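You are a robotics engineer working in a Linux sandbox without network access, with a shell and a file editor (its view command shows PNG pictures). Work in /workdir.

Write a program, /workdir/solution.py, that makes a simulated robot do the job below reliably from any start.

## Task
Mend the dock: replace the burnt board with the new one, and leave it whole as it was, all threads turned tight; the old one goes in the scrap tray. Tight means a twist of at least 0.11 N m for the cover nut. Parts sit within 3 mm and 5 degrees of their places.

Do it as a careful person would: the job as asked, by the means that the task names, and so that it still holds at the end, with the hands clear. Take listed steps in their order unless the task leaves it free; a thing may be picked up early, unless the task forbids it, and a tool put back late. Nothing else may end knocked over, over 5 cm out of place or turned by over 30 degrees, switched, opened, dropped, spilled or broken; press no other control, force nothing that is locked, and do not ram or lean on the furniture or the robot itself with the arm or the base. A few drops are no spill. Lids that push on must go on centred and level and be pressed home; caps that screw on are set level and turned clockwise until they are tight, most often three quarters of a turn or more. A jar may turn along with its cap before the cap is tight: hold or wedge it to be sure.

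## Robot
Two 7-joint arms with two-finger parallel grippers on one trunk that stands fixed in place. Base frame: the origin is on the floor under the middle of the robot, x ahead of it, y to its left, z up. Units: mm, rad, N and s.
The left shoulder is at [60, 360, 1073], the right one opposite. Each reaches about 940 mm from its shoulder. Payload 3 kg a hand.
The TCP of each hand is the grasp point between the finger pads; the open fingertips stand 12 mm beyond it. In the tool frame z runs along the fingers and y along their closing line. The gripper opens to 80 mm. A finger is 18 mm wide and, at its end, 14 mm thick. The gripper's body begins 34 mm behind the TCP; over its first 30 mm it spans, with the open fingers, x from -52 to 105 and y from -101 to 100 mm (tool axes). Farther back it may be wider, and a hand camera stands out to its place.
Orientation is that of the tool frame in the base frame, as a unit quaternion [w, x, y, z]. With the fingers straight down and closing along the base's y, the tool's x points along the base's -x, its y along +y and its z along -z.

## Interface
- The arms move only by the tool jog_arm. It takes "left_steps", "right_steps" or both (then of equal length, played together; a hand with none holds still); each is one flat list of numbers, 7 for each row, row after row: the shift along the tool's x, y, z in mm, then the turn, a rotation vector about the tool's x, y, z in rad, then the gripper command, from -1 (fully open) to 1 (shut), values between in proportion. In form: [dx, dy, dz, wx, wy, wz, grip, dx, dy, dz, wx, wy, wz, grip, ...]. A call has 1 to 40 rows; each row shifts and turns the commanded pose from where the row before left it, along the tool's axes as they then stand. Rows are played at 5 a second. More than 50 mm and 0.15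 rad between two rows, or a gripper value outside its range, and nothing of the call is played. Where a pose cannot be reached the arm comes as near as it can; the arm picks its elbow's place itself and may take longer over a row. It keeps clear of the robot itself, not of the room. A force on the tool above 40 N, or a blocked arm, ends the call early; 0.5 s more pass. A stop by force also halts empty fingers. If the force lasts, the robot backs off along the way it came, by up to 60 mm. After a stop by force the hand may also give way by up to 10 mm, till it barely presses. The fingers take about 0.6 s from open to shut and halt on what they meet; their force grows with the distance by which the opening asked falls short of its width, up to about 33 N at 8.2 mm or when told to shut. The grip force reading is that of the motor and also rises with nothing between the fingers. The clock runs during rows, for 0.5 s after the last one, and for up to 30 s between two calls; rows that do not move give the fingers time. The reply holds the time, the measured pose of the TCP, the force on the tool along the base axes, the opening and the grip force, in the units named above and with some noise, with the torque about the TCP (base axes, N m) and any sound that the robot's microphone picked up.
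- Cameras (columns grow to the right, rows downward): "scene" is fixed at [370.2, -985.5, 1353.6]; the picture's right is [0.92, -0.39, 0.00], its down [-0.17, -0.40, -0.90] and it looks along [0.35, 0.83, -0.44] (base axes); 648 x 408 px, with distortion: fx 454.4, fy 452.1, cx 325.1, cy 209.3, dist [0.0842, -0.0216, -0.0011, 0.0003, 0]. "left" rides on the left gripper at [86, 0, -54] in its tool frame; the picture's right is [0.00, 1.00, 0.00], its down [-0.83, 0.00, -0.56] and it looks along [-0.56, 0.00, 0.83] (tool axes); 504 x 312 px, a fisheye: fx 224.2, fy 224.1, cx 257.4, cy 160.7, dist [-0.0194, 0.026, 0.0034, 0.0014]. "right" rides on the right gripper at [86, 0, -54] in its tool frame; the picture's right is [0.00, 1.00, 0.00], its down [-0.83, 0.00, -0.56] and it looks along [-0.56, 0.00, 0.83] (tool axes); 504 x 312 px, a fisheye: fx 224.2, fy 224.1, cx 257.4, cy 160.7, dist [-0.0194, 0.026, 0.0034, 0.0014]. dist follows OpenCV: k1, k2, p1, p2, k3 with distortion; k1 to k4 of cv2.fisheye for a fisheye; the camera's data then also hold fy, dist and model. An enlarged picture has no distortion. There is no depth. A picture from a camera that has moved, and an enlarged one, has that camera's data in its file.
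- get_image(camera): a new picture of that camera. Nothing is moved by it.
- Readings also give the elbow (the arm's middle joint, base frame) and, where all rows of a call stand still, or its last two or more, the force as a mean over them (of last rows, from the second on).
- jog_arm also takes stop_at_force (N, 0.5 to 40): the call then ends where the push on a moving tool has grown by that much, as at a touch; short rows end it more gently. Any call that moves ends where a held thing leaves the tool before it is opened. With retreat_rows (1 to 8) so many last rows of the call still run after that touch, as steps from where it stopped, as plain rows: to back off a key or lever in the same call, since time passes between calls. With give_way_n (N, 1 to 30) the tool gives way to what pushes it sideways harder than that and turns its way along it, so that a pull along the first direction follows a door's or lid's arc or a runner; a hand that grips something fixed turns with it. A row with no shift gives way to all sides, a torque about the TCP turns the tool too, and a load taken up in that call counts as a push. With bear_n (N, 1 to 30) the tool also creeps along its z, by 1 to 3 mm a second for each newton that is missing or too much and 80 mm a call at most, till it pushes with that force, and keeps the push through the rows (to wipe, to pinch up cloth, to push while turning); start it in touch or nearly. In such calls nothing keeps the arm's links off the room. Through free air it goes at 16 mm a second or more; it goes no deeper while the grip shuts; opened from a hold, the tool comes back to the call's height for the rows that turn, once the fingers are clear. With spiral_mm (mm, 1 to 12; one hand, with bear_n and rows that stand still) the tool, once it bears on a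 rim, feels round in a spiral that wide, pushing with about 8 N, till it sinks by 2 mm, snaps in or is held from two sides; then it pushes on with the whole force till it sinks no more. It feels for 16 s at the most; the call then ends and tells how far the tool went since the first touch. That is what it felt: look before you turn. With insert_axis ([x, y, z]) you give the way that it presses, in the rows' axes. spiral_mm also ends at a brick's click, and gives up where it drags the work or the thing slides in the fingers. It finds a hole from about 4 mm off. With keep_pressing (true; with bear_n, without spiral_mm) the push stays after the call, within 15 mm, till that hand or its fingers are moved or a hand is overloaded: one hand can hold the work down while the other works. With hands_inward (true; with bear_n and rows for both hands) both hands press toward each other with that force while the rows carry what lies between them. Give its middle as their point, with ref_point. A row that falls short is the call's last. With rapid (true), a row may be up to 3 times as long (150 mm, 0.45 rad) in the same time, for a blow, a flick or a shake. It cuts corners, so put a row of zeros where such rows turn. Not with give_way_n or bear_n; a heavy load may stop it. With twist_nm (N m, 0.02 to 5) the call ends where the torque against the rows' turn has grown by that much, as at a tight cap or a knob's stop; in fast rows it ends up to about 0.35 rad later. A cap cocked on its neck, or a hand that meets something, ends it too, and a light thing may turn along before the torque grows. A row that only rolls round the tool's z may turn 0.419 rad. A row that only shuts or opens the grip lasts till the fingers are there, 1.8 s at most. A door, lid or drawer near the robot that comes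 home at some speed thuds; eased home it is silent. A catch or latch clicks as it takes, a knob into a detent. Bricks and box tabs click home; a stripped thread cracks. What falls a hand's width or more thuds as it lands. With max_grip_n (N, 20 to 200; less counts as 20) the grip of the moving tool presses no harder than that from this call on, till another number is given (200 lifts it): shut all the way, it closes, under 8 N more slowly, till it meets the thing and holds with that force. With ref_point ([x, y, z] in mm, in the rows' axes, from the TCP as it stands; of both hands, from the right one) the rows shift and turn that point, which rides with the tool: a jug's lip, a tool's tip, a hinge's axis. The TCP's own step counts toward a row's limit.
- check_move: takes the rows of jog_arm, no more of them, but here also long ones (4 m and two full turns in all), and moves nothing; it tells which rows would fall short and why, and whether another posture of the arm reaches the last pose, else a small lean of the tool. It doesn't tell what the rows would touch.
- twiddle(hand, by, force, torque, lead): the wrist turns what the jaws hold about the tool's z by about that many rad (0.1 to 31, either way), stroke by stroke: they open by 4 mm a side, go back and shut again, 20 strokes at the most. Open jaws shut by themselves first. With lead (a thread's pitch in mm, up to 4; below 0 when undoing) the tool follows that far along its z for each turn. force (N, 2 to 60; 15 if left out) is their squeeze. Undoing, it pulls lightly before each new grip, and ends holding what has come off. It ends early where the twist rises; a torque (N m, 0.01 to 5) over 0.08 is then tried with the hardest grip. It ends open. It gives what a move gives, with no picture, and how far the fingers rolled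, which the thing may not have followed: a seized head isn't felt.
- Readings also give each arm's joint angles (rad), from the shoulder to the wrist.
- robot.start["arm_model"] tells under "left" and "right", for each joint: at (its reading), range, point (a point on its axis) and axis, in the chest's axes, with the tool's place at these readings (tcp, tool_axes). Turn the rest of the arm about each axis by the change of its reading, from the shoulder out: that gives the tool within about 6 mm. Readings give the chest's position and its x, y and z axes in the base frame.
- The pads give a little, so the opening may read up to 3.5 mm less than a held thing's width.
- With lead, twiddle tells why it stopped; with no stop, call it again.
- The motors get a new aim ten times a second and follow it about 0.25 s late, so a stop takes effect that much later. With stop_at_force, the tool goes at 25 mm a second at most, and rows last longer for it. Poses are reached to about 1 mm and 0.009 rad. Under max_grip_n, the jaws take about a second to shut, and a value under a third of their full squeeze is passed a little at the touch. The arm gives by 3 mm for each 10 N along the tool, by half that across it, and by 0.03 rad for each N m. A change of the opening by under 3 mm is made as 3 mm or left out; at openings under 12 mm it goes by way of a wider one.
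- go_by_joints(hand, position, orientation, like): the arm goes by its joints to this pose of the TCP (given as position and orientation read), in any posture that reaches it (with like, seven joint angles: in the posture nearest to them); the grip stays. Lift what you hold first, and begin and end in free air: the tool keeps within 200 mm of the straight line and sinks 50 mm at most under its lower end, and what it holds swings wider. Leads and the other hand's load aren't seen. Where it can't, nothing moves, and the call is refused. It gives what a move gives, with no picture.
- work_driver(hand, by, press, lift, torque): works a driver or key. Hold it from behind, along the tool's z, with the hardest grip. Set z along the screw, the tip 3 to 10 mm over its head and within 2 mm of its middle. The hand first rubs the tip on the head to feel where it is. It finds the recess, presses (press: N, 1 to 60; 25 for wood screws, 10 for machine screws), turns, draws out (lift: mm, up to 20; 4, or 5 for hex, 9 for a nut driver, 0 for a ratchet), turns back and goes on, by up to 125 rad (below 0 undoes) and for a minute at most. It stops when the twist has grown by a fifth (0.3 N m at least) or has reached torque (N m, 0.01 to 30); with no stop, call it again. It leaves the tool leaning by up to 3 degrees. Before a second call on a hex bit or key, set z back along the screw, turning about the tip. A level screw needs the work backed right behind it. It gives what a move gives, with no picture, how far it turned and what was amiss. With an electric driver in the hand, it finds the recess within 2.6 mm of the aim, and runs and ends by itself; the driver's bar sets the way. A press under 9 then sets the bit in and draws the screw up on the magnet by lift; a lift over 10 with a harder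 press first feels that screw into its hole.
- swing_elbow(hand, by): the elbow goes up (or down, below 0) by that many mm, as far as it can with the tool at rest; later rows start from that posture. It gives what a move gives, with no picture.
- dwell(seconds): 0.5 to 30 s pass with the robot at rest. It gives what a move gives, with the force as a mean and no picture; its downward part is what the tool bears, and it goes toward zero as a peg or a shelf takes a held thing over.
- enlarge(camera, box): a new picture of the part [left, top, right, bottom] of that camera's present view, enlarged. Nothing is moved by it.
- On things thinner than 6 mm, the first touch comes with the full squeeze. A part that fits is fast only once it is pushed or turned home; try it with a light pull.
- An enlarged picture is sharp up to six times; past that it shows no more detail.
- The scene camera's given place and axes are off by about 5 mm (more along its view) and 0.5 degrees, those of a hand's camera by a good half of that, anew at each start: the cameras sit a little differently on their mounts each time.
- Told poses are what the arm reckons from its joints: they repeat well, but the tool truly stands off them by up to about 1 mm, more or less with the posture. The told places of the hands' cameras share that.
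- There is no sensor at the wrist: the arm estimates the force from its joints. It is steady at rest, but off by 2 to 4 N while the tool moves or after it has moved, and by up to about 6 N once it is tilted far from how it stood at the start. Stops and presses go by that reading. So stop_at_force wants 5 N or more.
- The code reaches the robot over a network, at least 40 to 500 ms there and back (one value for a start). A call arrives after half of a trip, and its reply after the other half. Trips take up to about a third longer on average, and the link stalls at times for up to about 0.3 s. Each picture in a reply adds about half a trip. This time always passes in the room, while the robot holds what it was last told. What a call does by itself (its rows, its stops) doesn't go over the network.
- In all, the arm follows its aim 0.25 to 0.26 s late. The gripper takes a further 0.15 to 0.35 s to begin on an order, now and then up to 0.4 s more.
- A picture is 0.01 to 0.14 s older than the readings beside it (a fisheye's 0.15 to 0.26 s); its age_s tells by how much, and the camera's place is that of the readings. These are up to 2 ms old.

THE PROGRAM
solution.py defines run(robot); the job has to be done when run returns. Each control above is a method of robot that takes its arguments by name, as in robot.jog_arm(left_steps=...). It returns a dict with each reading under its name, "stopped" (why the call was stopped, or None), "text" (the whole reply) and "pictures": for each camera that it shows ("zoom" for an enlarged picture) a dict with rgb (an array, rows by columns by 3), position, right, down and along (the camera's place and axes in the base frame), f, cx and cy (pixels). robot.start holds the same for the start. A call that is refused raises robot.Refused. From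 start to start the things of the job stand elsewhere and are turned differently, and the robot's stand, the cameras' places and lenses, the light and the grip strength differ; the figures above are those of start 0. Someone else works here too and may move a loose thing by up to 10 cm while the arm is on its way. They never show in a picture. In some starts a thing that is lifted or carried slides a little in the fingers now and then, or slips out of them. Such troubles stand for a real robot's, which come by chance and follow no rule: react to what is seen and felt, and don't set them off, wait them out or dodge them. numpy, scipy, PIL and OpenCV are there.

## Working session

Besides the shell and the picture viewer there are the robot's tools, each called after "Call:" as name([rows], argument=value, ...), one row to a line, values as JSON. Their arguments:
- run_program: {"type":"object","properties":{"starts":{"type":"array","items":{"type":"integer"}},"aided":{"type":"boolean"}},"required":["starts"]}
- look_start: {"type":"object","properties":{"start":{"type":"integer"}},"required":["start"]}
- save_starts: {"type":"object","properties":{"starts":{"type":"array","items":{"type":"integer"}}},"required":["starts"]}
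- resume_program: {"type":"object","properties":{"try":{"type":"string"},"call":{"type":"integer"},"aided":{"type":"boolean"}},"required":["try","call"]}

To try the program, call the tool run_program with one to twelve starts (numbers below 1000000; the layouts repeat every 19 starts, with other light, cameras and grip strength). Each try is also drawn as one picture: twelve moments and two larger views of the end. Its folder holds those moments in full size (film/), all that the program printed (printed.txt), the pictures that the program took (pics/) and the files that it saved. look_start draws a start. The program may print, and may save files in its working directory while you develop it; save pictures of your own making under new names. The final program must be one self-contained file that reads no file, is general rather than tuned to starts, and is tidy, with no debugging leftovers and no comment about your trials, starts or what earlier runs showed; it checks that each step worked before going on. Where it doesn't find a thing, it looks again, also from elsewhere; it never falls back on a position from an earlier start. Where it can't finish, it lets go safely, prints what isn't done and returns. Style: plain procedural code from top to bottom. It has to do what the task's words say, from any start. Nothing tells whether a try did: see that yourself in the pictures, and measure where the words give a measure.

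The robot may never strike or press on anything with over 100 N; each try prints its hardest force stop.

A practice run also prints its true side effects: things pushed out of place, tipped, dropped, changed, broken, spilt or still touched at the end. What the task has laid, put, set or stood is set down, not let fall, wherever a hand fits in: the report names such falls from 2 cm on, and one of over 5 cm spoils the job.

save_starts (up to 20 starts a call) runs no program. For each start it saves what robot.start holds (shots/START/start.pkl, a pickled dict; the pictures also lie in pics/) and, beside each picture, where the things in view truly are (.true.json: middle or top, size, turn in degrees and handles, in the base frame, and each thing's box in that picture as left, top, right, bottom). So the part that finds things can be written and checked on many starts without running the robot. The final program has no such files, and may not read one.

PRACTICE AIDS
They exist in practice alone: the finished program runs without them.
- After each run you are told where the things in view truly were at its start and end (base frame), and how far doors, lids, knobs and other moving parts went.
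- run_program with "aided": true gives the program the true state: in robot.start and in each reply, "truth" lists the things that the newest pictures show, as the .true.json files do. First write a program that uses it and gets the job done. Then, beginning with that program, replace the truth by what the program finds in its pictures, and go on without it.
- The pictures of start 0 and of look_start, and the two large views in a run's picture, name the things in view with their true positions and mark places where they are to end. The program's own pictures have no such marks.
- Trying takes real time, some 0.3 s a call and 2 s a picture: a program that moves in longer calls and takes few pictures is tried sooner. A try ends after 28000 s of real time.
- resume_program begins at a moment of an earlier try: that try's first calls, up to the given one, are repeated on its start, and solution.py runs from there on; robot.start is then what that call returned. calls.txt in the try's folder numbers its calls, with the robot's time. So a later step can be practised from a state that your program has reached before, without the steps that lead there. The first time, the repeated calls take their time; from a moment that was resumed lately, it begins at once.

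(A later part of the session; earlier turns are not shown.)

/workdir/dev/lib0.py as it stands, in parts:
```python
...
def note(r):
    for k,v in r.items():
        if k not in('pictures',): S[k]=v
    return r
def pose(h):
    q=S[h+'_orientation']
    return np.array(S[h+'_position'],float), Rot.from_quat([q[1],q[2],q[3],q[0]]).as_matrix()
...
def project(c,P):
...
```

```bash
cd /workdir; cat > dev/col.py <<'E'
import json,numpy as np,pickle,sys
sys.path.insert(0,'dev');from lib0 import *
def T(s):
    D={}
    for c in('scene','left','right'):
        for t in json.load(open(f'shots/{s}/pics/000_{c}.true.json'))['things']:
            if 'centre' in t: D[t['name']]=t
    return D
def loc(t,p):
    a=np.radians(t['yaw']);p=np.array(p,float)
    return np.c_[t['centre'][0]+p[:,0]*np.cos(a)-p[:,1]*np.sin(a),t['centre'][1]+p[:,0]*np.sin(a)+p[:,1]*np.cos(a),p[:,2]]
if __name__=='__main__':
  np.set_printoptions(precision=2,suppress=True,linewidth=200)
  for s in range(19):
    st=pickle.load(open(f'shots/{s}/start.pkl','rb'));D=T(s)
    for h in('left','right'):
        c=st['pictures'][h];note(st);p,R=pose(h)
        def col(P):
            uv=np.round(project(c,P)).astype(int);uv=np.clip(uv,0,[503,311]);x=np.median(c['rgb'][uv[:,1],uv[:,0]].astype(float),0)+4
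            return np.array([np.log(x[1]/x[0]),np.log(x[1]/x[2]),x.max()])
        d=D['dock cover']
        mat=col(loc(d,[[x,y,858] for x in(-90,-60,0,60) for y in(-70,-75)]))
        o=[col(loc(d,[[x,y,850] for x in(-330,-350,-370) for y in(-50,-20,10)])),col(loc(d,[[x,y,897] for x in(-50,-40,40,50) for y in(-38,-30,30,38)])),col(loc(D['scrap tray'],[[x,y,862] for x in(-10,0,10) for y in(-10,0,10)]))]
        print(s,h[0],mat,*[x-[mat[0],mat[1],0] for x in o], (R.T@(c['position']-p)).round(1) if s<3 else '', (R.T@c['along']).round(3) if s<3 else '',c['f'] if s<3 else '')
E
python3 dev/col.py
```

```text
0 l [  0.47   0.04 104.  ] [ -0.59   0.23 195.  ] [-0.11  0.4  83.5 ] [ -1.62   0.18 174.  ] [ 85.9   0.3 -54.7] [-0.56  0.    0.83] 224.2
0 r [  0.51   0.06 121.  ] [ -0.63   0.23 215.  ] [-0.15  0.39 92.  ] [ -1.6    0.13 201.  ] [ 85.8   0.3 -55.2] [-0.56  0.    0.83] 224.2
1 l [ 0.52  0.   98.  ] [ -0.61   0.24 183.  ] [-0.2   0.33 84.  ] [ -1.66   0.13 176.  ] [ 86.1   0.3 -54.8] [-0.56  0.    0.83] 224.2
1 r [ 0.47  0.05 93.5 ] [ -0.6    0.23 183.  ] [-0.18  0.34 79.5 ] [ -1.52   0.1  181.  ] [ 86.2   0.4 -55.5] [-0.56  0.    0.83] 224.2
2 l [  0.58   0.   143.5 ] [ -0.62   0.23 241.  ] [ -0.14   0.39 105.  ] [ -1.65   0.12 206.  ] [ 85.9  -0.  -54.5] [-0.56  0.    0.83] 224.2
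2 r [  0.55   0.03 132.  ] [ -0.62   0.22 216.  ] [-0.12  0.4  91.5 ] [ -1.6    0.12 195.  ] [ 86.2   0.1 -54.9] [-0.56  0.    0.83] 224.2
3 l [ 0.55  0.02 96.5 ] [ -0.62   0.22 207.  ] [-0.43  0.19 62.  ] [ -1.65   0.14 176.  ]   
3 r [  0.52   0.06 106.  ] [ -0.63   0.21 231.  ] [-0.17  0.38 95.  ] [ -1.5    0.12 202.  ]   
4 l [  0.44  -0.02 108.  ] [ -0.59   0.23 224.  ] [-0.32  0.22 99.5 ] [ -1.58   0.12 193.  ]   
4 r [  0.6   -0.02 106.5 ] [ -0.64   0.21 188.  ] [-0.14  0.39 74.  ] [ -1.58   0.13 158.  ]   
5 l [  0.5    0.09 139.5 ] [ -0.6    0.22 226.  ] [ -0.13   0.37 102.  ] [ -1.65   0.16 216.  ]   
5 r [  0.54   0.06 125.  ] [ -0.63   0.22 202.  ] [-0.12  0.41 91.  ] [ -1.62   0.14 191.  ]   
6 l [  0.57   0.05 110.  ] [ -0.66   0.2  185.  ] [-0.2   0.37 74.  ] [ -1.72   0.15 154.  ]   
6 r [  0.61  -0.01 118.  ] [ -0.65   0.21 191.  ] [-0.19  0.38 73.  ] [ -1.64   0.09 154.  ]   
7 l [  0.53   0.03 130.  ] [ -0.61   0.2  212.  ] [ -0.2    0.31 106.  ] [ -1.62   0.12 196.  ]   
7 r [  0.56   0.04 118.  ] [ -0.64   0.21 196.  ] [-0.17  0.37 94.5 ] [ -1.55   0.1  180.  ]   
8 l [  0.02   0.21 105.  ] [ -0.11   0.11 168.  ] [ 0.35  0.26 74.5 ] [ -1.16   0.02 154.  ]   
8 r [ -0.03   0.24 142.5 ] [ -0.02  -0.01 183.  ] [ 0.48  0.18 80.  ] [ -0.96  -0.09 170.  ]   
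9 l [  0.52   0.03 106.5 ] [ -0.61   0.22 189.  ] [-0.18  0.36 83.  ] [ -1.67   0.14 183.  ]   
9 r [  0.45   0.08 108.5 ] [ -0.59   0.21 199.  ] [-0.11  0.4  80.5 ] [ -1.54   0.13 190.  ]   
10 l [  0.46   0.07 117.5 ] [ -0.61   0.22 210.  ] [-0.16  0.38 91.  ] [ -1.66   0.16 199.  ]   
10 r [  0.58   0.   126.  ] [ -0.5    0.17 163.  ] [-0.12  0.39 95.  ] [ -1.6    0.11 189.  ]   
11 l [  0.51   0.02 130.5 ] [ -0.62   0.2  243.  ] [-0.18  0.35 99.  ] [ -1.63   0.11 211.  ]   
11 r [  0.51   0.03 131.  ] [ -0.62   0.21 251.  ] [-0.17  0.36 98.  ] [ -1.58   0.1  219.  ]   
12 l [  0.56   0.04 124.  ] [ -0.66   0.22 220.  ] [-0.22  0.32 94.  ] [ -1.72   0.15 200.  ]   
12 r [  0.55   0.   112.5 ] [ -0.62   0.22 199.  ] [-0.13  0.38 85.5 ] [ -1.56   0.11 190.  ]   
13 l [ 0.54  0.04 94.  ] [ -0.64   0.25 177.  ] [-0.18  0.36 74.5 ] [ -1.65   0.15 159.  ]   
13 r [ 0.51  0.07 94.5 ] [ -0.64   0.25 183.  ] [-0.19  0.36 72.  ] [ -1.57   0.12 167.  ]   
14 l [  0.53   0.03 102.  ] [ -0.63   0.22 192.  ] [-0.15  0.39 83.  ] [ -1.71   0.17 163.  ]   
14 r [  0.5    0.03 118.  ] [ -0.58   0.21 224.  ] [-0.11  0.38 97.  ] [ -1.34   0.09 195.  ]   
15 l [  0.58   0.   106.  ] [ -0.65   0.22 199.  ] [-0.25  0.3  84.  ] [ -1.69   0.16 162.  ]   
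15 r [  0.49   0.03 119.  ] [ -0.62   0.22 240.  ] [-0.14  0.39 87.5 ] [ -1.52   0.08 190.  ]   
16 l [  0.53   0.12 116.  ] [ -0.63   0.23 190.  ] [-0.15  0.39 83.  ] [ -1.7    0.17 177.  ]   
16 r [  0.62   0.03 106.  ] [ -0.67   0.24 168.  ] [-0.13  0.39 76.5 ] [ -1.66   0.09 150.  ]   
17 l [ 0.48  0.05 78.  ] [ -0.62   0.21 189.  ] [-0.21  0.32 71.5 ] [ -1.64   0.13 173.  ]   
17 r [ 0.53  0.01 86.5 ] [ -0.61   0.21 197.  ] [-0.14  0.36 75.  ] [ -1.59   0.11 176.  ]   
18 l [  0.51   0.03 123.5 ] [ -0.61   0.21 208.  ] [-0.16  0.38 94.  ] [ -1.66   0.16 200.  ]   
18 r [  0.5    0.06 123.  ] [ -0.61   0.19 202.  ] [-0.13  0.4  91.  ] [ -1.59   0.12 199.  ]   
```

```bash
cd /workdir; mkdir -p src; cat > src/a_head.py <<'E'
"""Mend the dock: open it, scrap the burnt board, fit the new one, close it and tighten the nuts.

Parts are found by fitting simple solid models to the pictures of the hand cameras.
Lengths are in mm and angles in degrees; a pose is a 4 x 4 matrix in the base frame.
"""
import cv2
import numpy as np
from scipy.spatial.transform import Rotation


# ---------------------------------------------------------------- geometry

def pose_at(position, yaw=0.0):
    pose = np.eye(4)
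    pose[:3, :3] = Rotation.from_euler("z", yaw, degrees=True).as_matrix()
    pose[:3, 3] = position
    return pose


def turned(rotation_vector, position=(0, 0, 0)):
    pose = pose_at(position)
    pose[:3, :3] = Rotation.from_rotvec(rotation_vector, degrees=True).as_matrix()
    return pose


def carry_points(pose, points):
    return np.asarray(points, float) @ pose[:3, :3].T + pose[:3, 3]


def raised(pose, height):
    return pose_at([0, 0, height]) @ pose


def wrap(angle, period=360.0):
    return (angle + period / 2) % period - period / 2


def yaw_of(pose):
    return np.degrees(np.arctan2(-pose[0, 1], pose[1, 1]))


def tilt_of(pose):
    return np.degrees(np.arccos(min(1.0, abs(pose[2, 2]))))


def apart(pose, other):
    return np.linalg.norm(pose[:2, 3] - other[:2, 3])


inverse = np.linalg.inv
E
cat > src/b_models.py <<'E'


# ---------------------------------------------------------------- part models
# A model is a list of upright prisms in the part's own frame, z = 0 at its foot.
# A prism with a colour is looked for in the pictures; its weight tells how much it counts.

def prism(outline, low, high, colour, weight):
    outline = np.array(outline, float)
    sides = np.roll(outline, -1, 0) - outline
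    normals = sides[:, ::-1] * [1, -1] / np.linalg.norm(sides, axis=1)[:, None]
    planes = [[*n, 0, n @ p] for n, p in zip(normals, outline)] + [[0, 0, 1, high + 0.03], [0, 0, -1, -low]]
    return dict(outline=outline, normals=normals, planes=np.array(planes), low=low, high=high,
                colour=colour, weight=weight)


def box(x, y, length, width, low, high, colour=None, weight=0.0):
    corners = np.array([[1, 1], [-1, 1], [-1, -1], [1, -1]]) * [length / 2, width / 2] + [x, y]
    return prism(corners, low, high, colour, weight)


def disc(x, y, diameter, low, high, colour=None, weight=0.0):
    count = int(np.clip(diameter * 2, 6, 24))
    angles = np.arange(count) * 2 * np.pi / count
    radius = diameter / 2 / np.cos(np.pi / count)
    return prism(np.c_[x + radius * np.cos(angles), y + radius * np.sin(angles)], low, high, colour, weight)


def moved(model, x, y, z):
    return [prism(p["outline"] + [x, y], p["low"] + z, p["high"] + z, p["colour"], p["weight"]) for p in model]


def board_model(transformer, capacitors):
    return ([box(0, 0, 60, 42, 0, 1.6, "pcb", 2),
             box(-2.5, 0, 20, 20, 1.6, 16, transformer, 2),
             box(-2.5, 0, 20.2, 7, 1.6, 16.1, "no " + transformer, 0.5),
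             box(-23, -6, 9, 18, 1.6, 7.6, "white", 1.5)]
            + [disc(19, y, 8, 1.6, 13.6, capacitors, 0.5) for y in (-12, -2.5)]
            + [disc(x, 16, 4, 1.6, 1.6, "no pcb", 0.1) for x in (-25, 25)])


STUD_X = 56.0
RIM_HEIGHT, COVER_TOP, STUD_TOP, FLOOR_HEIGHT, BOARD_SEAT = 35.0, 39.0, 47.0, 4.5, 10.0
NUT_HEIGHT = 11.0

NUT = [disc(0, 0, 17.6, 0, NUT_HEIGHT, "black", 1), disc(0, 0, 5.5, NUT_HEIGHT, NUT_HEIGHT, "dark", 0.1)]
COVER = ([box(0, 0, 140, 100, 0, 4, "cover", 3)]
         + [box(0, y, 56, 12, 4, 22) for y in (-21, 21)]
         + [box(x, 0, 3, 8, 4, 4.3, "gold", 0.25) for x in (-12, -4, 4, 12)])
SHIELD = ([box(0, 0, 70, 52, 0, 26.9), box(0, 0, 70, 52, 27, 27, "grey", 1)]
          + [disc(x, y, 2.4, 27.05, 27.05, "dark", 0.04) for x in range(-24, 25, 8) for y in range(-16, 17, 8)])
NEW_BOARD = board_model("yellow", "blue")
BURNT_BOARD = board_model("brown", "black")
TRAY = [box(0, 0, 115, 100, 0, 24, "red", 1)]
WALLS = [(0, 48.5, 134, 3), (0, -48.5, 134, 3), (68.5, 0, 3, 94), (-68.5, 0, 3, 94)]
HOUSING = ([box(*wall, 0, RIM_HEIGHT - 0.1) for wall in WALLS]
           + [box(*wall, RIM_HEIGHT, RIM_HEIGHT, "light", 0.5) for wall in WALLS]
           + [disc(x, 0, 12, 0, RIM_HEIGHT) for x in (-STUD_X, STUD_X)]
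           + [disc(x, 0, 5, RIM_HEIGHT, STUD_TOP) for x in (-STUD_X, STUD_X)])
STUD = [disc(0, 0, 5, 0, 7, "no cover", 1), disc(0, 0, 3, 7, 8, "no cover", 0.2)]
E
cat > src/c_vision.py <<'E'


# ---------------------------------------------------------------- pictures

# Ranges of log(G / R), log(G / B) and brightness for each colour, once the cast is taken out.
COLOURS = dict(
    mat=(0.36, 1.10, -0.13, 0.15, 25, 255), wood=(-0.24, 0.06, 0.14, 0.48, 70, 260),
    cover=(0.16, 0.85, 0.20, 0.85, 15, 170), pcb=(0.35, 2.50, 0.20, 1.10, 15, 220),
    yellow=(-0.60, 0.00, 0.85, 3.50, 40, 260), gold=(-0.75, -0.05, 0.40, 2.50, 45, 260),
    brown=(-0.90, -0.15, 0.15, 1.00, 12, 150), red=(-3.00, -0.65, -0.30, 0.60, 30, 260),
    blue=(-0.10, 1.00, -1.80, -0.30, 25, 220), white=(-0.15, 0.15, -0.10, 0.20, 70, 260),
    grey=(-0.15, 0.15, -0.12, 0.14, 55, 260), black=(-0.22, 0.18, -0.20, 0.16, -20, 80))
MAT_TINT = np.array([0.54, 0.03])


def tint_of(rgb):
    logs = np.log(rgb + 4)
    return logs[..., 1:2] - logs[..., ::2]


def colour_cast(rgb):
    """The camera's colour cast, read off the teal mat."""
    rgb = cv2.blur(rgb.astype(np.float32), (5, 5))
    tints, middle = tint_of(rgb)[rgb[..., 1] > 60], MAT_TINT
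    for radius in (0.2, 0.12, 0.08):
        near = tints[np.linalg.norm(tints - middle, axis=1) < radius]
        if len(near) < 500:
            return np.zeros(2)
        middle = np.median(near, axis=0)
    return middle - MAT_TINT


def likeness(view, colour, scale, blur=0.0):
    """A map, 0 to 1, of how much each pixel looks like the colour; scale is in pixels to the mm."""
    if colour.startswith("no "):
        return 1 - likeness(view, colour[3:], scale, blur)
    key = (colour, round(scale, 1), round(blur, 1))
    if key not in view["maps"]:
        if colour in COLOURS:
            like = 1.0
            for value, low, high, soft in zip(view["channels"], COLOURS[colour][::2], COLOURS[colour][1::2],
                                              (0.12, 0.12, 20)):
                like = like * np.clip(0.5 + np.minimum(value - low, high - value) / soft, 0, 1)
        else:
            level = np.log(view["channels"][2] + 8)
            contrast = level - cv2.GaussianBlur(level, (0, 0), 2.5 * scale)
            like = np.clip(contrast / (0.15 if colour == "light" else -0.25), 0, 1)
        like = like.astype(np.float32)
        view["maps"][key] = cv2.GaussianBlur(like, (0, 0), blur) if blur else like
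    return view["maps"][key]


def camera_pose(view):
    return view["told"] @ view["mount"]


def to_pixels(view, points, camera=None):
    camera = camera_pose(view) if camera is None else camera
    local = (points - camera[:3, 3]) @ camera[:3, :3]
    if view["fisheye"] is None:
        flat = local[..., :2] / np.maximum(local[..., 2:], 1.0)
    else:
        radius = np.linalg.norm(local[..., :2], axis=-1, keepdims=True) + 1e-9
        angle = np.arctan2(radius, local[..., 2:])
        flat = local[..., :2] / radius * angle * np.polyval([*view["fisheye"][::-1], 1], angle ** 2)
    return flat * view["focus"] + view["centre"]


def sample(image, pixels):
    pixels = pixels.astype(np.float32)
    grid = pixels.reshape(-1, pixels.shape[-2], 2) if pixels.ndim > 1 else pixels.reshape(1, 1, 2)
    values = cv2.remap(image, grid, None, cv2.INTER_LINEAR, borderMode=cv2.BORDER_CONSTANT)
    return values.reshape(pixels.shape[:-1] + image.shape[2:])


def pixel_scale(view, point):
    """Pixels to the mm at this point."""
    steps = to_pixels(view, point + np.eye(3)) - to_pixels(view, point)
    return float(np.sqrt((steps ** 2).sum() / 2))


def hand_solids(opening):
    """Corners of the fingers and of the gripper's body, in the tool frame."""
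    half = opening / 2
    solids = []
    for side in (-1, 1):
        solids.append([[x, side * (half + y), z] for x in (-9.5, 9.5) for y in (-0.3, 15) for z in (-12, 12.5)])
        solids.append([[x, side * (half + y), z] for x in (-11, 11)
                       for y, z in ((4, -10), (17, -4), (8, -36), (42, -36))])
    solids.append([[x, y, z] for x in (-30, 22) for y in (-100, 100) for z in (-34, -50)])
    return [np.array(solid, float) for solid in solids]


def make_view(picture, tool, opening, mount, cast):
    """A picture with its camera, its colour channels and a mask of what the hand does not hide."""
    told = np.eye(4)
    told[:3] = np.c_[picture["right"], picture["down"], picture["along"], picture["position"]]
    told[:3, :3] = Rotation.from_matrix(told[:3, :3]).as_matrix()
    rgb = np.asarray(picture["rgb"], np.float32)
    smooth = cv2.GaussianBlur(rgb, (0, 0), 0.8)
    tint = tint_of(smooth) - np.float32(cast)
    view = dict(told=told, mount=mount, tool=tool, maps={}, root=np.sqrt(smooth + 4),
                channels=(tint[..., 0], tint[..., 1], smooth.max(axis=2)),
                focus=np.array([picture["f"], picture.get("fy", picture["f"])]),
                centre=np.array([picture["cx"], picture["cy"]]),
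                fisheye=list(picture["dist"]) if picture.get("model") == "fisheye" else None)
    seen = (smooth.max(axis=2) > 4).astype(np.uint8)
    between = np.linspace(0, 1, 7)[:, None, None, None]
    for solid in hand_solids(opening):
        points = (solid[:, None] * between + solid[None] * (1 - between)).reshape(-1, 3)
        pixels = to_pixels(view, carry_points(tool, points))
        cv2.fillConvexPoly(seen, cv2.convexHull(np.clip(pixels, -2e4, 2e4).astype(np.int32)), 0)
    view["seen"] = cv2.erode(seen, np.ones((7, 7), np.uint8), borderValue=0).astype(np.float32)
    return view


# ---------------------------------------------------------------- fitting models to pictures

def first_hits(model, eye, points):
    """For the ray from the eye through each point: the first prism met, and where (1 = at the point)."""
    rays = points - eye
    nearest, which = np.full(len(points), np.inf), np.full(len(points), -1)
    for index, solid in enumerate(model):
        planes = solid["planes"]
        rate = rays @ planes[:, :3].T + 1e-12
        crossing = (planes[:, 3] - planes[:, :3] @ eye) / rate
        enter = np.where(rate < 0, crossing, -np.inf).max(axis=1)
        leave = np.where(rate > 0, crossing, np.inf).min(axis=1)
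        met = (enter < leave) & (enter < nearest)
        nearest[met], which[met] = enter[met], index
    return which, nearest


def along_outline(solid, spacing):
    """Points on a prism's outline, and the side that each lies on."""
    points, sides = [], []
    for side, (start, end) in enumerate(zip(solid["outline"], np.roll(solid["outline"], -1, 0))):
        count = max(1, int(np.linalg.norm(end - start) / spacing))
        points += [start + (end - start) * (k + 0.5) / count for k in range(count)]
        sides += [side] * count
    return np.array(points), np.array(sides)


def at_height(points, height):
    return np.c_[points, np.broadcast_to(height, len(points))]


def faces_eye(solid, eye):
    return solid["planes"][:-2, :3] @ eye > solid["planes"][:-2, 3]


def patch_samples(model, eye, gap):
    """By colour: points that should show it (weight over 0) and points around that should not."""
    found = {}
    colours = np.array([str(solid["colour"]) for solid in model] + ["None"])
    for solid in model:
        if not solid["weight"]:
            continue
        middle, size = solid["outline"].mean(axis=0), np.ptp(solid["outline"], axis=0)
        rim, sides = along_outline(solid, max(3.0, size.sum() / 20))
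        normals = solid["normals"][sides]
        foot = np.where(faces_eye(solid, eye)[sides], solid["low"], solid["high"])
        inner = rim - normals * min(gap, size.min() / 2)
        inner = np.r_[inner, (inner[::2] + middle) / 2] if size.min() > 15 else inner
        inner, outer = at_height(inner, solid["high"]), at_height(rim + normals * gap, foot)
        for points, sign in ((inner, 1), (outer, -1)):
            same = colours[first_hits(model, eye, points)[0]] == solid["colour"]
            points = points[same == (sign > 0)]
            if len(points):
                weights = np.full(len(points), sign * solid["weight"] / len(points))
                found.setdefault(solid["colour"], []).append(np.c_[points, weights])
    return {colour: np.concatenate(groups) for colour, groups in found.items()}


def edge_samples(model, eye):
    """Visible points on the silhouettes of the coloured prisms: point, tangent, prism's middle, colour."""
    rows, colours = [], []
    for solid in model:
        if not solid["weight"]:
            continue
        facing = faces_eye(solid, eye)
        rim, sides = along_outline(solid, 2.5)
        points = at_height(rim, np.where(facing[sides], solid["low"], solid["high"]))
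        tangents = at_height(solid["normals"][sides][:, ::-1] * [-1, 1], 0)
        for corner in solid["outline"][facing != np.roll(facing, 1)]:
            for height in np.arange(solid["low"] + 1.5, solid["high"] - 1, 2.0):
                points, tangents = np.r_[points, [[*corner, height]]], np.r_[tangents, [[0, 0, 1]]]
        middle = [*solid["outline"].mean(axis=0), (solid["low"] + solid["high"]) / 2]
        rows.append(np.c_[points, tangents, np.tile(middle, (len(points), 1))])
        colours += [solid["colour"]] * len(points)
    rows = np.concatenate(rows)
    distance = np.linalg.norm(rows[:, :3] - eye, axis=1)
    visible = first_hits(model, eye, rows[:, :3])[1] > 1 - 0.6 / distance
    return rows[visible, :3], rows[visible, 3:6], rows[visible, 6:], np.array(colours)[visible]


def eye_in(view, pose):
    return (inverse(pose) @ camera_pose(view))[:3, 3]


def sweep(view, model, around, span, yaws, keep=4):
    """The best level poses of a model within span of a point, at that point's height."""
    step = 2.0
    samples = patch_samples(model, np.array([0, 0, 1e4]), 3.0)
    inner = int(span / step)
    margin = int(max(np.linalg.norm(rows[:, :2], axis=1).max() for rows in samples.values()) / step) + 2
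    axis = np.arange(-inner - margin, inner + margin + 1) * step
    grid = np.stack(np.meshgrid(axis, axis, [0.0], indexing="ij"), -1)[:, :, 0] + around
    scale, size = pixel_scale(view, np.array(around, float)), 2 * inner + 1
    scores = np.zeros((len(yaws), size, size), np.float32)
    for colour, rows in samples.items():
        like = likeness(view, colour, scale, 0.7 * scale) * view["seen"] + 0.25 * (1 - view["seen"])
        for height in np.unique(rows[:, 2]):
            layer, part = sample(like, to_pixels(view, grid + [0, 0, height])), rows[rows[:, 2] == height]
            for score, yaw in zip(scores, yaws):
                cells = np.round(carry_points(pose_at([0, 0, 0], yaw), part[:, :3]) / step).astype(int) + margin
                for (i, j, _), weight in zip(cells, part[:, 3]):
                    score += np.float32(weight) * layer[i:i + size, j:j + size]
    poses = []
    for _ in range(keep):
        k, i, j = np.unravel_index(scores.argmax(), scores.shape)
        if scores[k, i, j] <= 0:
            break
        poses.append(pose_at(grid[i + margin, j + margin], yaws[k]))
        scores[np.abs(wrap(np.array(yaws) - yaws[k])) < 35, max(0, i - 5):i + 6, max(0, j - 5):j + 6] = 0
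    return poses


def patch_scores(view, samples, poses, blur):
    """How well the colours match at each of the poses: 1 at best, 0 on a plain ground."""
    scale = pixel_scale(view, poses[0, :3, 3])
    total, weight = 0.0, 0.0
    for colour, rows in samples.items():
        pixels = to_pixels(view, rows[:, :3] @ poses[:, :3, :3].transpose(0, 2, 1) + poses[:, None, :3, 3])
        seen = sample(view["seen"], pixels[0]) > 0.99
        like = sample(likeness(view, colour, scale, blur * scale), pixels)
        shares = np.abs(rows[:, 3]) * seen
        inside, outside = shares * (rows[:, 3] > 0), shares * (rows[:, 3] < 0)
        total = total + like @ inside - like @ outside * inside.sum() / max(outside.sum(), 1e-6)
        weight += inside.sum()
    whole = sum(rows[rows[:, 3] > 0, 3].sum() for rows in samples.values())
    return total / max(weight, 0.3 * whole)


def nudged(pose, steps):
    """The pose after shifts and turns (x, y, z, then about x, y, z) in its own axes; one for each row."""
    change = np.tile(np.eye(4), (len(steps), 1, 1))
    change[:, :3, :3] = Rotation.from_rotvec(steps[:, 3:], degrees=True).as_matrix()
    change[:, :3, 3] = steps[:, :3]
    return pose @ change


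def settle(view, model, pose, spread):
    """Search around a pose, by the given spread, for the best match of the colours."""
    random = np.random.default_rng(0)
    spread, best = np.array(spread, float), np.zeros(6)
    sight = eye_in(view, pose)
    cover = np.diag(spread ** 2)
    if min(spread[:2]) > 1:
        slant = np.r_[sight / sight[2] * spread[2], 0, 0, 0]
        cover += np.outer(slant, slant) - np.diag([0, 0, spread[2] ** 2, 0, 0, 0])
    for gap, blur, rounds in ((2.5, 1.2, 5), (1.2, 0.5, 7)):
        samples = patch_samples(model, eye_in(view, nudged(pose, best[None])[0]), gap)
        for _ in range(rounds):
            steps = np.r_[[best], random.multivariate_normal(best, cover, 400)]
            scores = patch_scores(view, samples, nudged(pose, steps), blur)
            order = np.argsort(-scores + 0.002 * ((steps / spread) ** 2).sum(axis=1))[:30]
            offsets = steps[order] - best
            cover = 0.2 * cover + 0.8 * offsets.T @ offsets / len(offsets)
            best = steps[order[:10]].mean(axis=0)
    return nudged(pose, best[None])[0]


def match_edges(view, model, pose, reach):
    """For each model edge point in view, the place of the picture's edge within reach of it."""
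    points, tangents, middles, colours = edge_samples(model, eye_in(view, pose))
    pixels, ahead, inward = (to_pixels(view, carry_points(pose, p)) for p in (points, points + tangents, middles))
    along = ahead - pixels
    normals = along[:, ::-1] * [1, -1] / (np.linalg.norm(along, axis=1)[:, None] + 1e-9)
    normals *= np.sign(((pixels - inward) * normals).sum(axis=1))[:, None]
    scale = pixel_scale(view, pose[:3, 3])
    side, half = int(np.clip(1.2 * scale, 4, 12)), int(max(2 * reach * scale, 4))
    offsets = np.arange(-half - side, half + side + 1) * 0.5
    taps = (pixels[:, None] + offsets[:, None] * normals[:, None]
            + np.array([-0.4, 0, 0.4])[:, None, None, None] * along[:, None])
    profile = sample(view["root"], taps).mean(axis=0)
    like = np.zeros(profile.shape[:2])
    for colour in set(colours):
        like[colours == colour] = sample(likeness(view, colour, scale), taps[:, colours == colour]).mean(axis=0)
    change = np.linalg.norm(profile[:, side + 2:2 - side] - profile[:, side - 2:-side - 2], axis=2)
    gate = like[:, :-2 * side] - like[:, 2 * side:]
    offsets = offsets[side:-side]
    strength = change * np.clip(gate + 0.15, 0.02, 0.7) * (1 - 0.5 * (offsets / offsets[-1]) ** 2)
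    rows, peak = np.arange(len(points)), strength[:, 1:-1].argmax(axis=1) + 1
    before, here, after = (change[rows, peak + k] for k in (-1, 0, 1))
    shift = offsets[peak] + 0.5 * np.clip((after - before) / np.maximum(4 * here - 2 * before - 2 * after, 1e-6), -1, 1)
    trust = np.clip(here / 0.5, 0, 1) * np.clip(gate[rows, peak] * 2 + 0.3, 0, 1)
    seen = sample(view["seen"], taps[1, :, side:-side]).min(axis=1) > 0.99
    return dict(view=view, scale=scale, points=points[seen], normals=normals[seen], trust=trust[seen],
                places=(pixels + normals * shift[:, None])[seen], share=seen.mean())


def edge_errors(matches, pose, mount=None):
    errors = []
    for match in matches:
        view = match["view"]
        camera = view["told"] @ (view["mount"] if mount is None else mount)
        pixels = to_pixels(view, carry_points(pose, match["points"]), camera)
        errors.append(((pixels - match["places"]) * match["normals"]).sum(axis=1) / match["scale"])
    return np.concatenate(errors)


def refine(views, model, pose, spread, prior=None, mount_spread=None):
    """Fit a pose to the edges in the views, held to a prior by spread; on request the camera's mount too.

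    Gives the pose and the share of the visible edges that agree with it.
    """
    prior = pose if prior is None else prior
    change = inverse(prior) @ pose
    steps = np.r_[change[:3, 3], Rotation.from_matrix(change[:3, :3]).as_rotvec(degrees=True)]
    spread, mount = np.array(spread, float), views[0]["mount"].copy()
    if mount_spread is not None:
        steps, spread = np.r_[steps, np.zeros(6)], np.r_[spread, mount_spread]

    def unpack(values):
        return nudged(prior, values[None, :6])[0], (nudged(mount, values[None, 6:])[0] if len(values) > 6 else None)

    for reach in (4.0, 3.0, 2.0, 1.2, 0.8) if mount_spread is not None else (2.0, 1.2, 0.8):
        matches = [match_edges(view, model, unpack(steps)[0], reach) for view in views]
        trust = np.concatenate([match["trust"] for match in matches])
        if len(trust) < 6:
            return pose, 0.0
        pixel = 1 / min(match["scale"] for match in matches)
        for _ in range(4):
            errors = edge_errors(matches, *unpack(steps))
            slopes = np.array([edge_errors(matches, *unpack(steps + 0.01 * unit)) - errors
                               for unit in np.eye(len(steps))]).T / 0.01
            weights = trust / (1 + (errors / max(reach / 4, pixel / 2)) ** 2) * 2000 * len(views) / len(trust)
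            steps = steps - np.linalg.solve(slopes.T * weights @ slopes + np.diag(spread ** -2),
                                            slopes.T @ (weights * errors) + steps / spread ** 2)
        if mount_spread is not None:
            for view in views:
                view["mount"][:] = unpack(steps)[1]
    agree = trust * (np.abs(edge_errors(matches, *unpack(steps))) < max(0.4, pixel))
    return unpack(steps)[0], agree.mean() * min(1.0, max(match["share"] for match in matches) / 0.3)


def colour_match(view, model, pose):
    return float(patch_scores(view, patch_samples(model, eye_in(view, pose), 1.5), pose[None], 0.3)[0])
E
cat > dev/vt.py <<'E'
import sys,json,time,glob,os,pickle
for f in ('a_head','b_models','c_vision'): exec(open(f'/workdir/src/{f}.py').read())
np.set_printoptions(precision=2,suppress=True,linewidth=200)
a_=np.radians(34.26)
NOM=np.eye(4);NOM[:3]=np.c_[[0,1,0],[-np.cos(a_),0,-np.sin(a_)],[-np.sin(a_),0,np.cos(a_)],[86,0,-54]]
def load(f,opening=80,mount=None,cast=(0,0)):
    p=json.load(open(f[:-4]+'.json'));p['rgb']=cv2.imread(f)[...,::-1]
    told=np.eye(4);told[:3]=np.c_[p['right'],p['down'],p['along'],p['position']]
    v=make_view(p,told@inverse(NOM),opening,np.eye(4) if mount is None else mount,cast);v['rgb']=p['rgb'];v['name']=f
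    return v
def P1(n): return glob.glob(f'/workdir/runs/0*_start1/pics/{n:03d}_[zl]*.png')[0]
def show(pose): 
    return '%.2f %.2f %.2f yaw %.2f tilt %.2f'%(*pose[:3,3],yaw_of(pose),tilt_of(pose))
def overlay(v,items,Z=2,crop=True,size=500):
    im=v['rgb'][...,::-1].astype(np.float32);im=255*(im/255)**0.7
    im[v['seen']<1]*=[1,0.6,1]
    im=cv2.resize(im.astype(np.uint8),None,fx=Z,fy=Z,interpolation=cv2.INTER_CUBIC);al=[]
    for model,pose in items:
        pts=edge_samples(model,eye_in(v,pose))[0];px=(to_pixels(v,carry_points(pose,pts))+0.5)*Z-0.5;al.append(px)
        for q in px: cv2.circle(im,(int(q[0]*16),int(q[1]*16)),20,(0,0,255),-1,cv2.LINE_AA,4)
    if crop and al:
        al=np.concatenate(al);lo=np.maximum(al.min(0)-25,0);hi=np.minimum(al.max(0)+25,im.shape[1::-1]);c=(lo+hi)/2;r=max((hi-lo).max()/2,20)
        M=np.array([[size/2/r,0,size/2-c[0]*size/2/r],[0,size/2/r,size/2-c[1]*size/2/r]]);im=cv2.warpAffine(im,M,(size,size),flags=cv2.INTER_AREA)
    cv2.putText(im,v['name'].split('/')[-3][-7:]+'/'+v['name'].split('/')[-1][:-4],(3,14),0,0.45,(0,255,255),1)
    return im
def sheet(ims,out,cols=4):
    while len(ims)%cols: ims=ims+[ims[0]*0]
    cv2.imwrite(out,np.vstack([np.hstack(ims[i:i+cols]) for i in range(0,len(ims),cols)]))
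E
cat > dev/t1.py <<'E'
exec(open('/workdir/dev/vt.py').read())
CLOSED=COVER+moved(NUT[:1],56,0,4)+moved(NUT[:1],-56,0,4)
ims=[]
for s in (3,8,10,15):
    fs=sorted(glob.glob(f'runs/011_start{s}/pics/0[01]*_zoom.png'))
    cast=colour_cast(cv2.imread(sorted(glob.glob(f'runs/011_start{s}/pics/00[34]_[lr]*.png'))[0])[...,::-1])
    M=np.eye(4);vs=[load(f,80,M,cast) for f in [fs[1]]+fs[3:6]]
    t=time.time()
    c=vs[1]['tool'][:3,3]*[1,1,0]+[0,0,893]
    for v in vs:
        ps=sweep(v,CLOSED,c+[20,10,0],60,np.arange(-180,0,6.),2)
        p=settle(v,CLOSED,ps[0],[3,3,4,.3,.3,3]);q,a=refine([v],CLOSED,p,[5,5,5,1,1,5])
        print(s,show(ps[0]),'|',show(p),'|',show(q),round(a,2),round(colour_match(v,CLOSED,q),2))
    for use in (vs[1:],vs):
        M[:]=np.eye(4)
        q2,a=refine(use,CLOSED,q,[10,10,10,.2,.2,5],prior=pose_at(q[:3,3],yaw_of(q)),mount_spread=[3,3,3,.5,.5,.5])
        print('  cal',cast,show(q2),round(a,2),M[:3,3],Rotation.from_matrix(M[:3,:3]).as_rotvec(degrees=True),round(time.time()-t,1))
    ims+=[overlay(v,[(CLOSED,q2)]) for v in vs]
sheet(ims[:12],'/tmp/m/a.png')
E
python3 dev/t1.py
```

```text
3 742.54 138.43 893.00 yaw -84.00 tilt 0.00 | 742.33 137.38 895.93 yaw -85.24 tilt 0.17 | 742.41 137.43 896.43 yaw -85.14 tilt 0.26 0.88 0.98
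3 742.54 136.43 893.00 yaw -84.00 tilt 0.00 | 740.91 136.83 895.37 yaw -84.89 tilt 0.14 | 741.10 136.93 895.38 yaw -85.15 tilt 0.06 0.79 0.9
3 744.54 138.43 893.00 yaw -84.00 tilt 0.00 | 744.17 139.93 895.31 yaw -85.19 tilt 0.19 | 744.13 140.24 895.87 yaw -85.08 tilt 0.40 0.87 0.93
3 746.54 136.43 893.00 yaw -84.00 tilt 0.00 | 747.36 137.63 895.58 yaw -84.97 tilt 0.28 | 747.30 137.77 895.60 yaw -85.02 tilt 0.31 0.83 0.91
  cal [ 0.02 -0.  ] 744.21 137.09 895.78 yaw -85.08 tilt 0.19 0.81 [-0.18  2.58  1.6 ] [-0.06  0.01 -0.01] 0.9
  cal [ 0.02 -0.  ] 744.22 137.08 890.09 yaw -85.22 tilt 0.14 0.84 [ 0.12 -0.54  6.34] [-0.03 -0.1   0.07] 1.0
8 724.67 20.05 893.00 yaw -90.00 tilt 0.00 | 724.70 20.46 894.24 yaw -90.76 tilt 0.12 | 724.86 20.41 894.47 yaw -90.77 tilt 0.60 0.9 0.99
8 726.67 20.05 893.00 yaw -90.00 tilt 0.00 | 724.49 20.53 895.91 yaw -90.62 tilt 0.04 | 724.77 20.57 895.82 yaw -90.77 tilt 0.34 0.78 0.91
8 720.67 16.05 893.00 yaw -90.00 tilt 0.00 | 719.97 17.56 895.02 yaw -90.68 tilt 0.34 | 719.88 17.85 895.53 yaw -90.70 tilt 0.12 0.85 0.91
8 716.67 22.05 893.00 yaw -90.00 tilt 0.00 | 716.89 21.80 895.94 yaw -90.33 tilt 0.19 | 716.94 21.91 895.74 yaw -90.73 tilt 0.62 0.79 0.82
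  cal [0.01 0.05] 720.88 21.68 895.53 yaw -90.67 tilt 0.18 0.83 [ 1.26 -4.34 -1.84] [-0.42 -0.09 -0.08] 0.9
  cal [0.01 0.05] 720.84 21.71 909.80 yaw -90.51 tilt 0.24 0.69 [  0.92   3.32 -13.64] [-0.57  0.03 -0.2 ] 1.0
10 629.92 67.95 893.00 yaw -90.00 tilt 0.00 | 625.94 67.20 901.54 yaw -88.55 tilt 0.02 | 625.95 67.18 901.95 yaw -88.58 tilt 0.51 0.9 1.0
10 625.92 71.95 893.00 yaw -90.00 tilt 0.00 | 623.80 67.14 900.98 yaw -88.36 tilt 0.20 | 623.73 67.12 901.21 yaw -88.68 tilt 0.31 0.77 0.89
10 627.92 73.95 893.00 yaw -90.00 tilt 0.00 | 627.37 72.47 900.59 yaw -88.65 tilt 0.07 | 627.39 72.84 901.07 yaw -88.55 tilt 0.37 0.89 0.94
10 629.92 65.95 893.00 yaw -90.00 tilt 0.00 | 632.12 70.53 901.19 yaw -88.16 tilt 0.21 | 632.55 70.46 901.47 yaw -88.49 tilt 0.31 0.8 0.91
  cal [-0.09  0.04] 628.32 68.41 900.24 yaw -88.48 tilt 0.25 0.79 [-0.    3.25  3.44] [0.06 0.47 0.15] 0.8
  cal [-0.09  0.04] 628.31 68.45 887.73 yaw -89.17 tilt 0.26 0.71 [ 0.98 -3.57 13.77] [0.14 0.08 0.7 ] 0.9
15 777.24 -33.29 893.00 yaw -90.00 tilt 0.00 | 779.16 -33.33 889.05 yaw -91.59 tilt 0.33 | 779.72 -33.14 888.70 yaw -91.50 tilt 0.42 0.87 0.99
15 779.24 -33.29 893.00 yaw -90.00 tilt 0.00 | 780.71 -33.96 889.77 yaw -91.38 tilt 0.24 | 780.82 -33.99 889.98 yaw -91.55 tilt 0.32 0.78 0.88
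15 777.24 -33.29 893.00 yaw -90.00 tilt 0.00 | 778.32 -30.26 889.18 yaw -91.49 tilt 0.13 | 778.37 -30.68 889.69 yaw -91.60 tilt 0.16 0.93 0.98
15 777.24 -33.29 893.00 yaw -90.00 tilt 0.00 | 775.15 -32.70 889.76 yaw -91.66 tilt 0.25 | 775.18 -32.75 890.04 yaw -91.56 tilt 0.33 0.83 0.88
  cal [-0.06  0.  ] 777.93 -33.67 890.07 yaw -91.59 tilt 0.03 0.85 [ 0.3  -2.98 -1.74] [-0.25 -0.    0.01] 0.8
  cal [-0.06  0.  ] 777.92 -33.67 890.33 yaw -92.05 tilt 0.06 0.86 [ 1.   -2.98 -1.94] [-0.31 -0.25  0.41] 0.9
```

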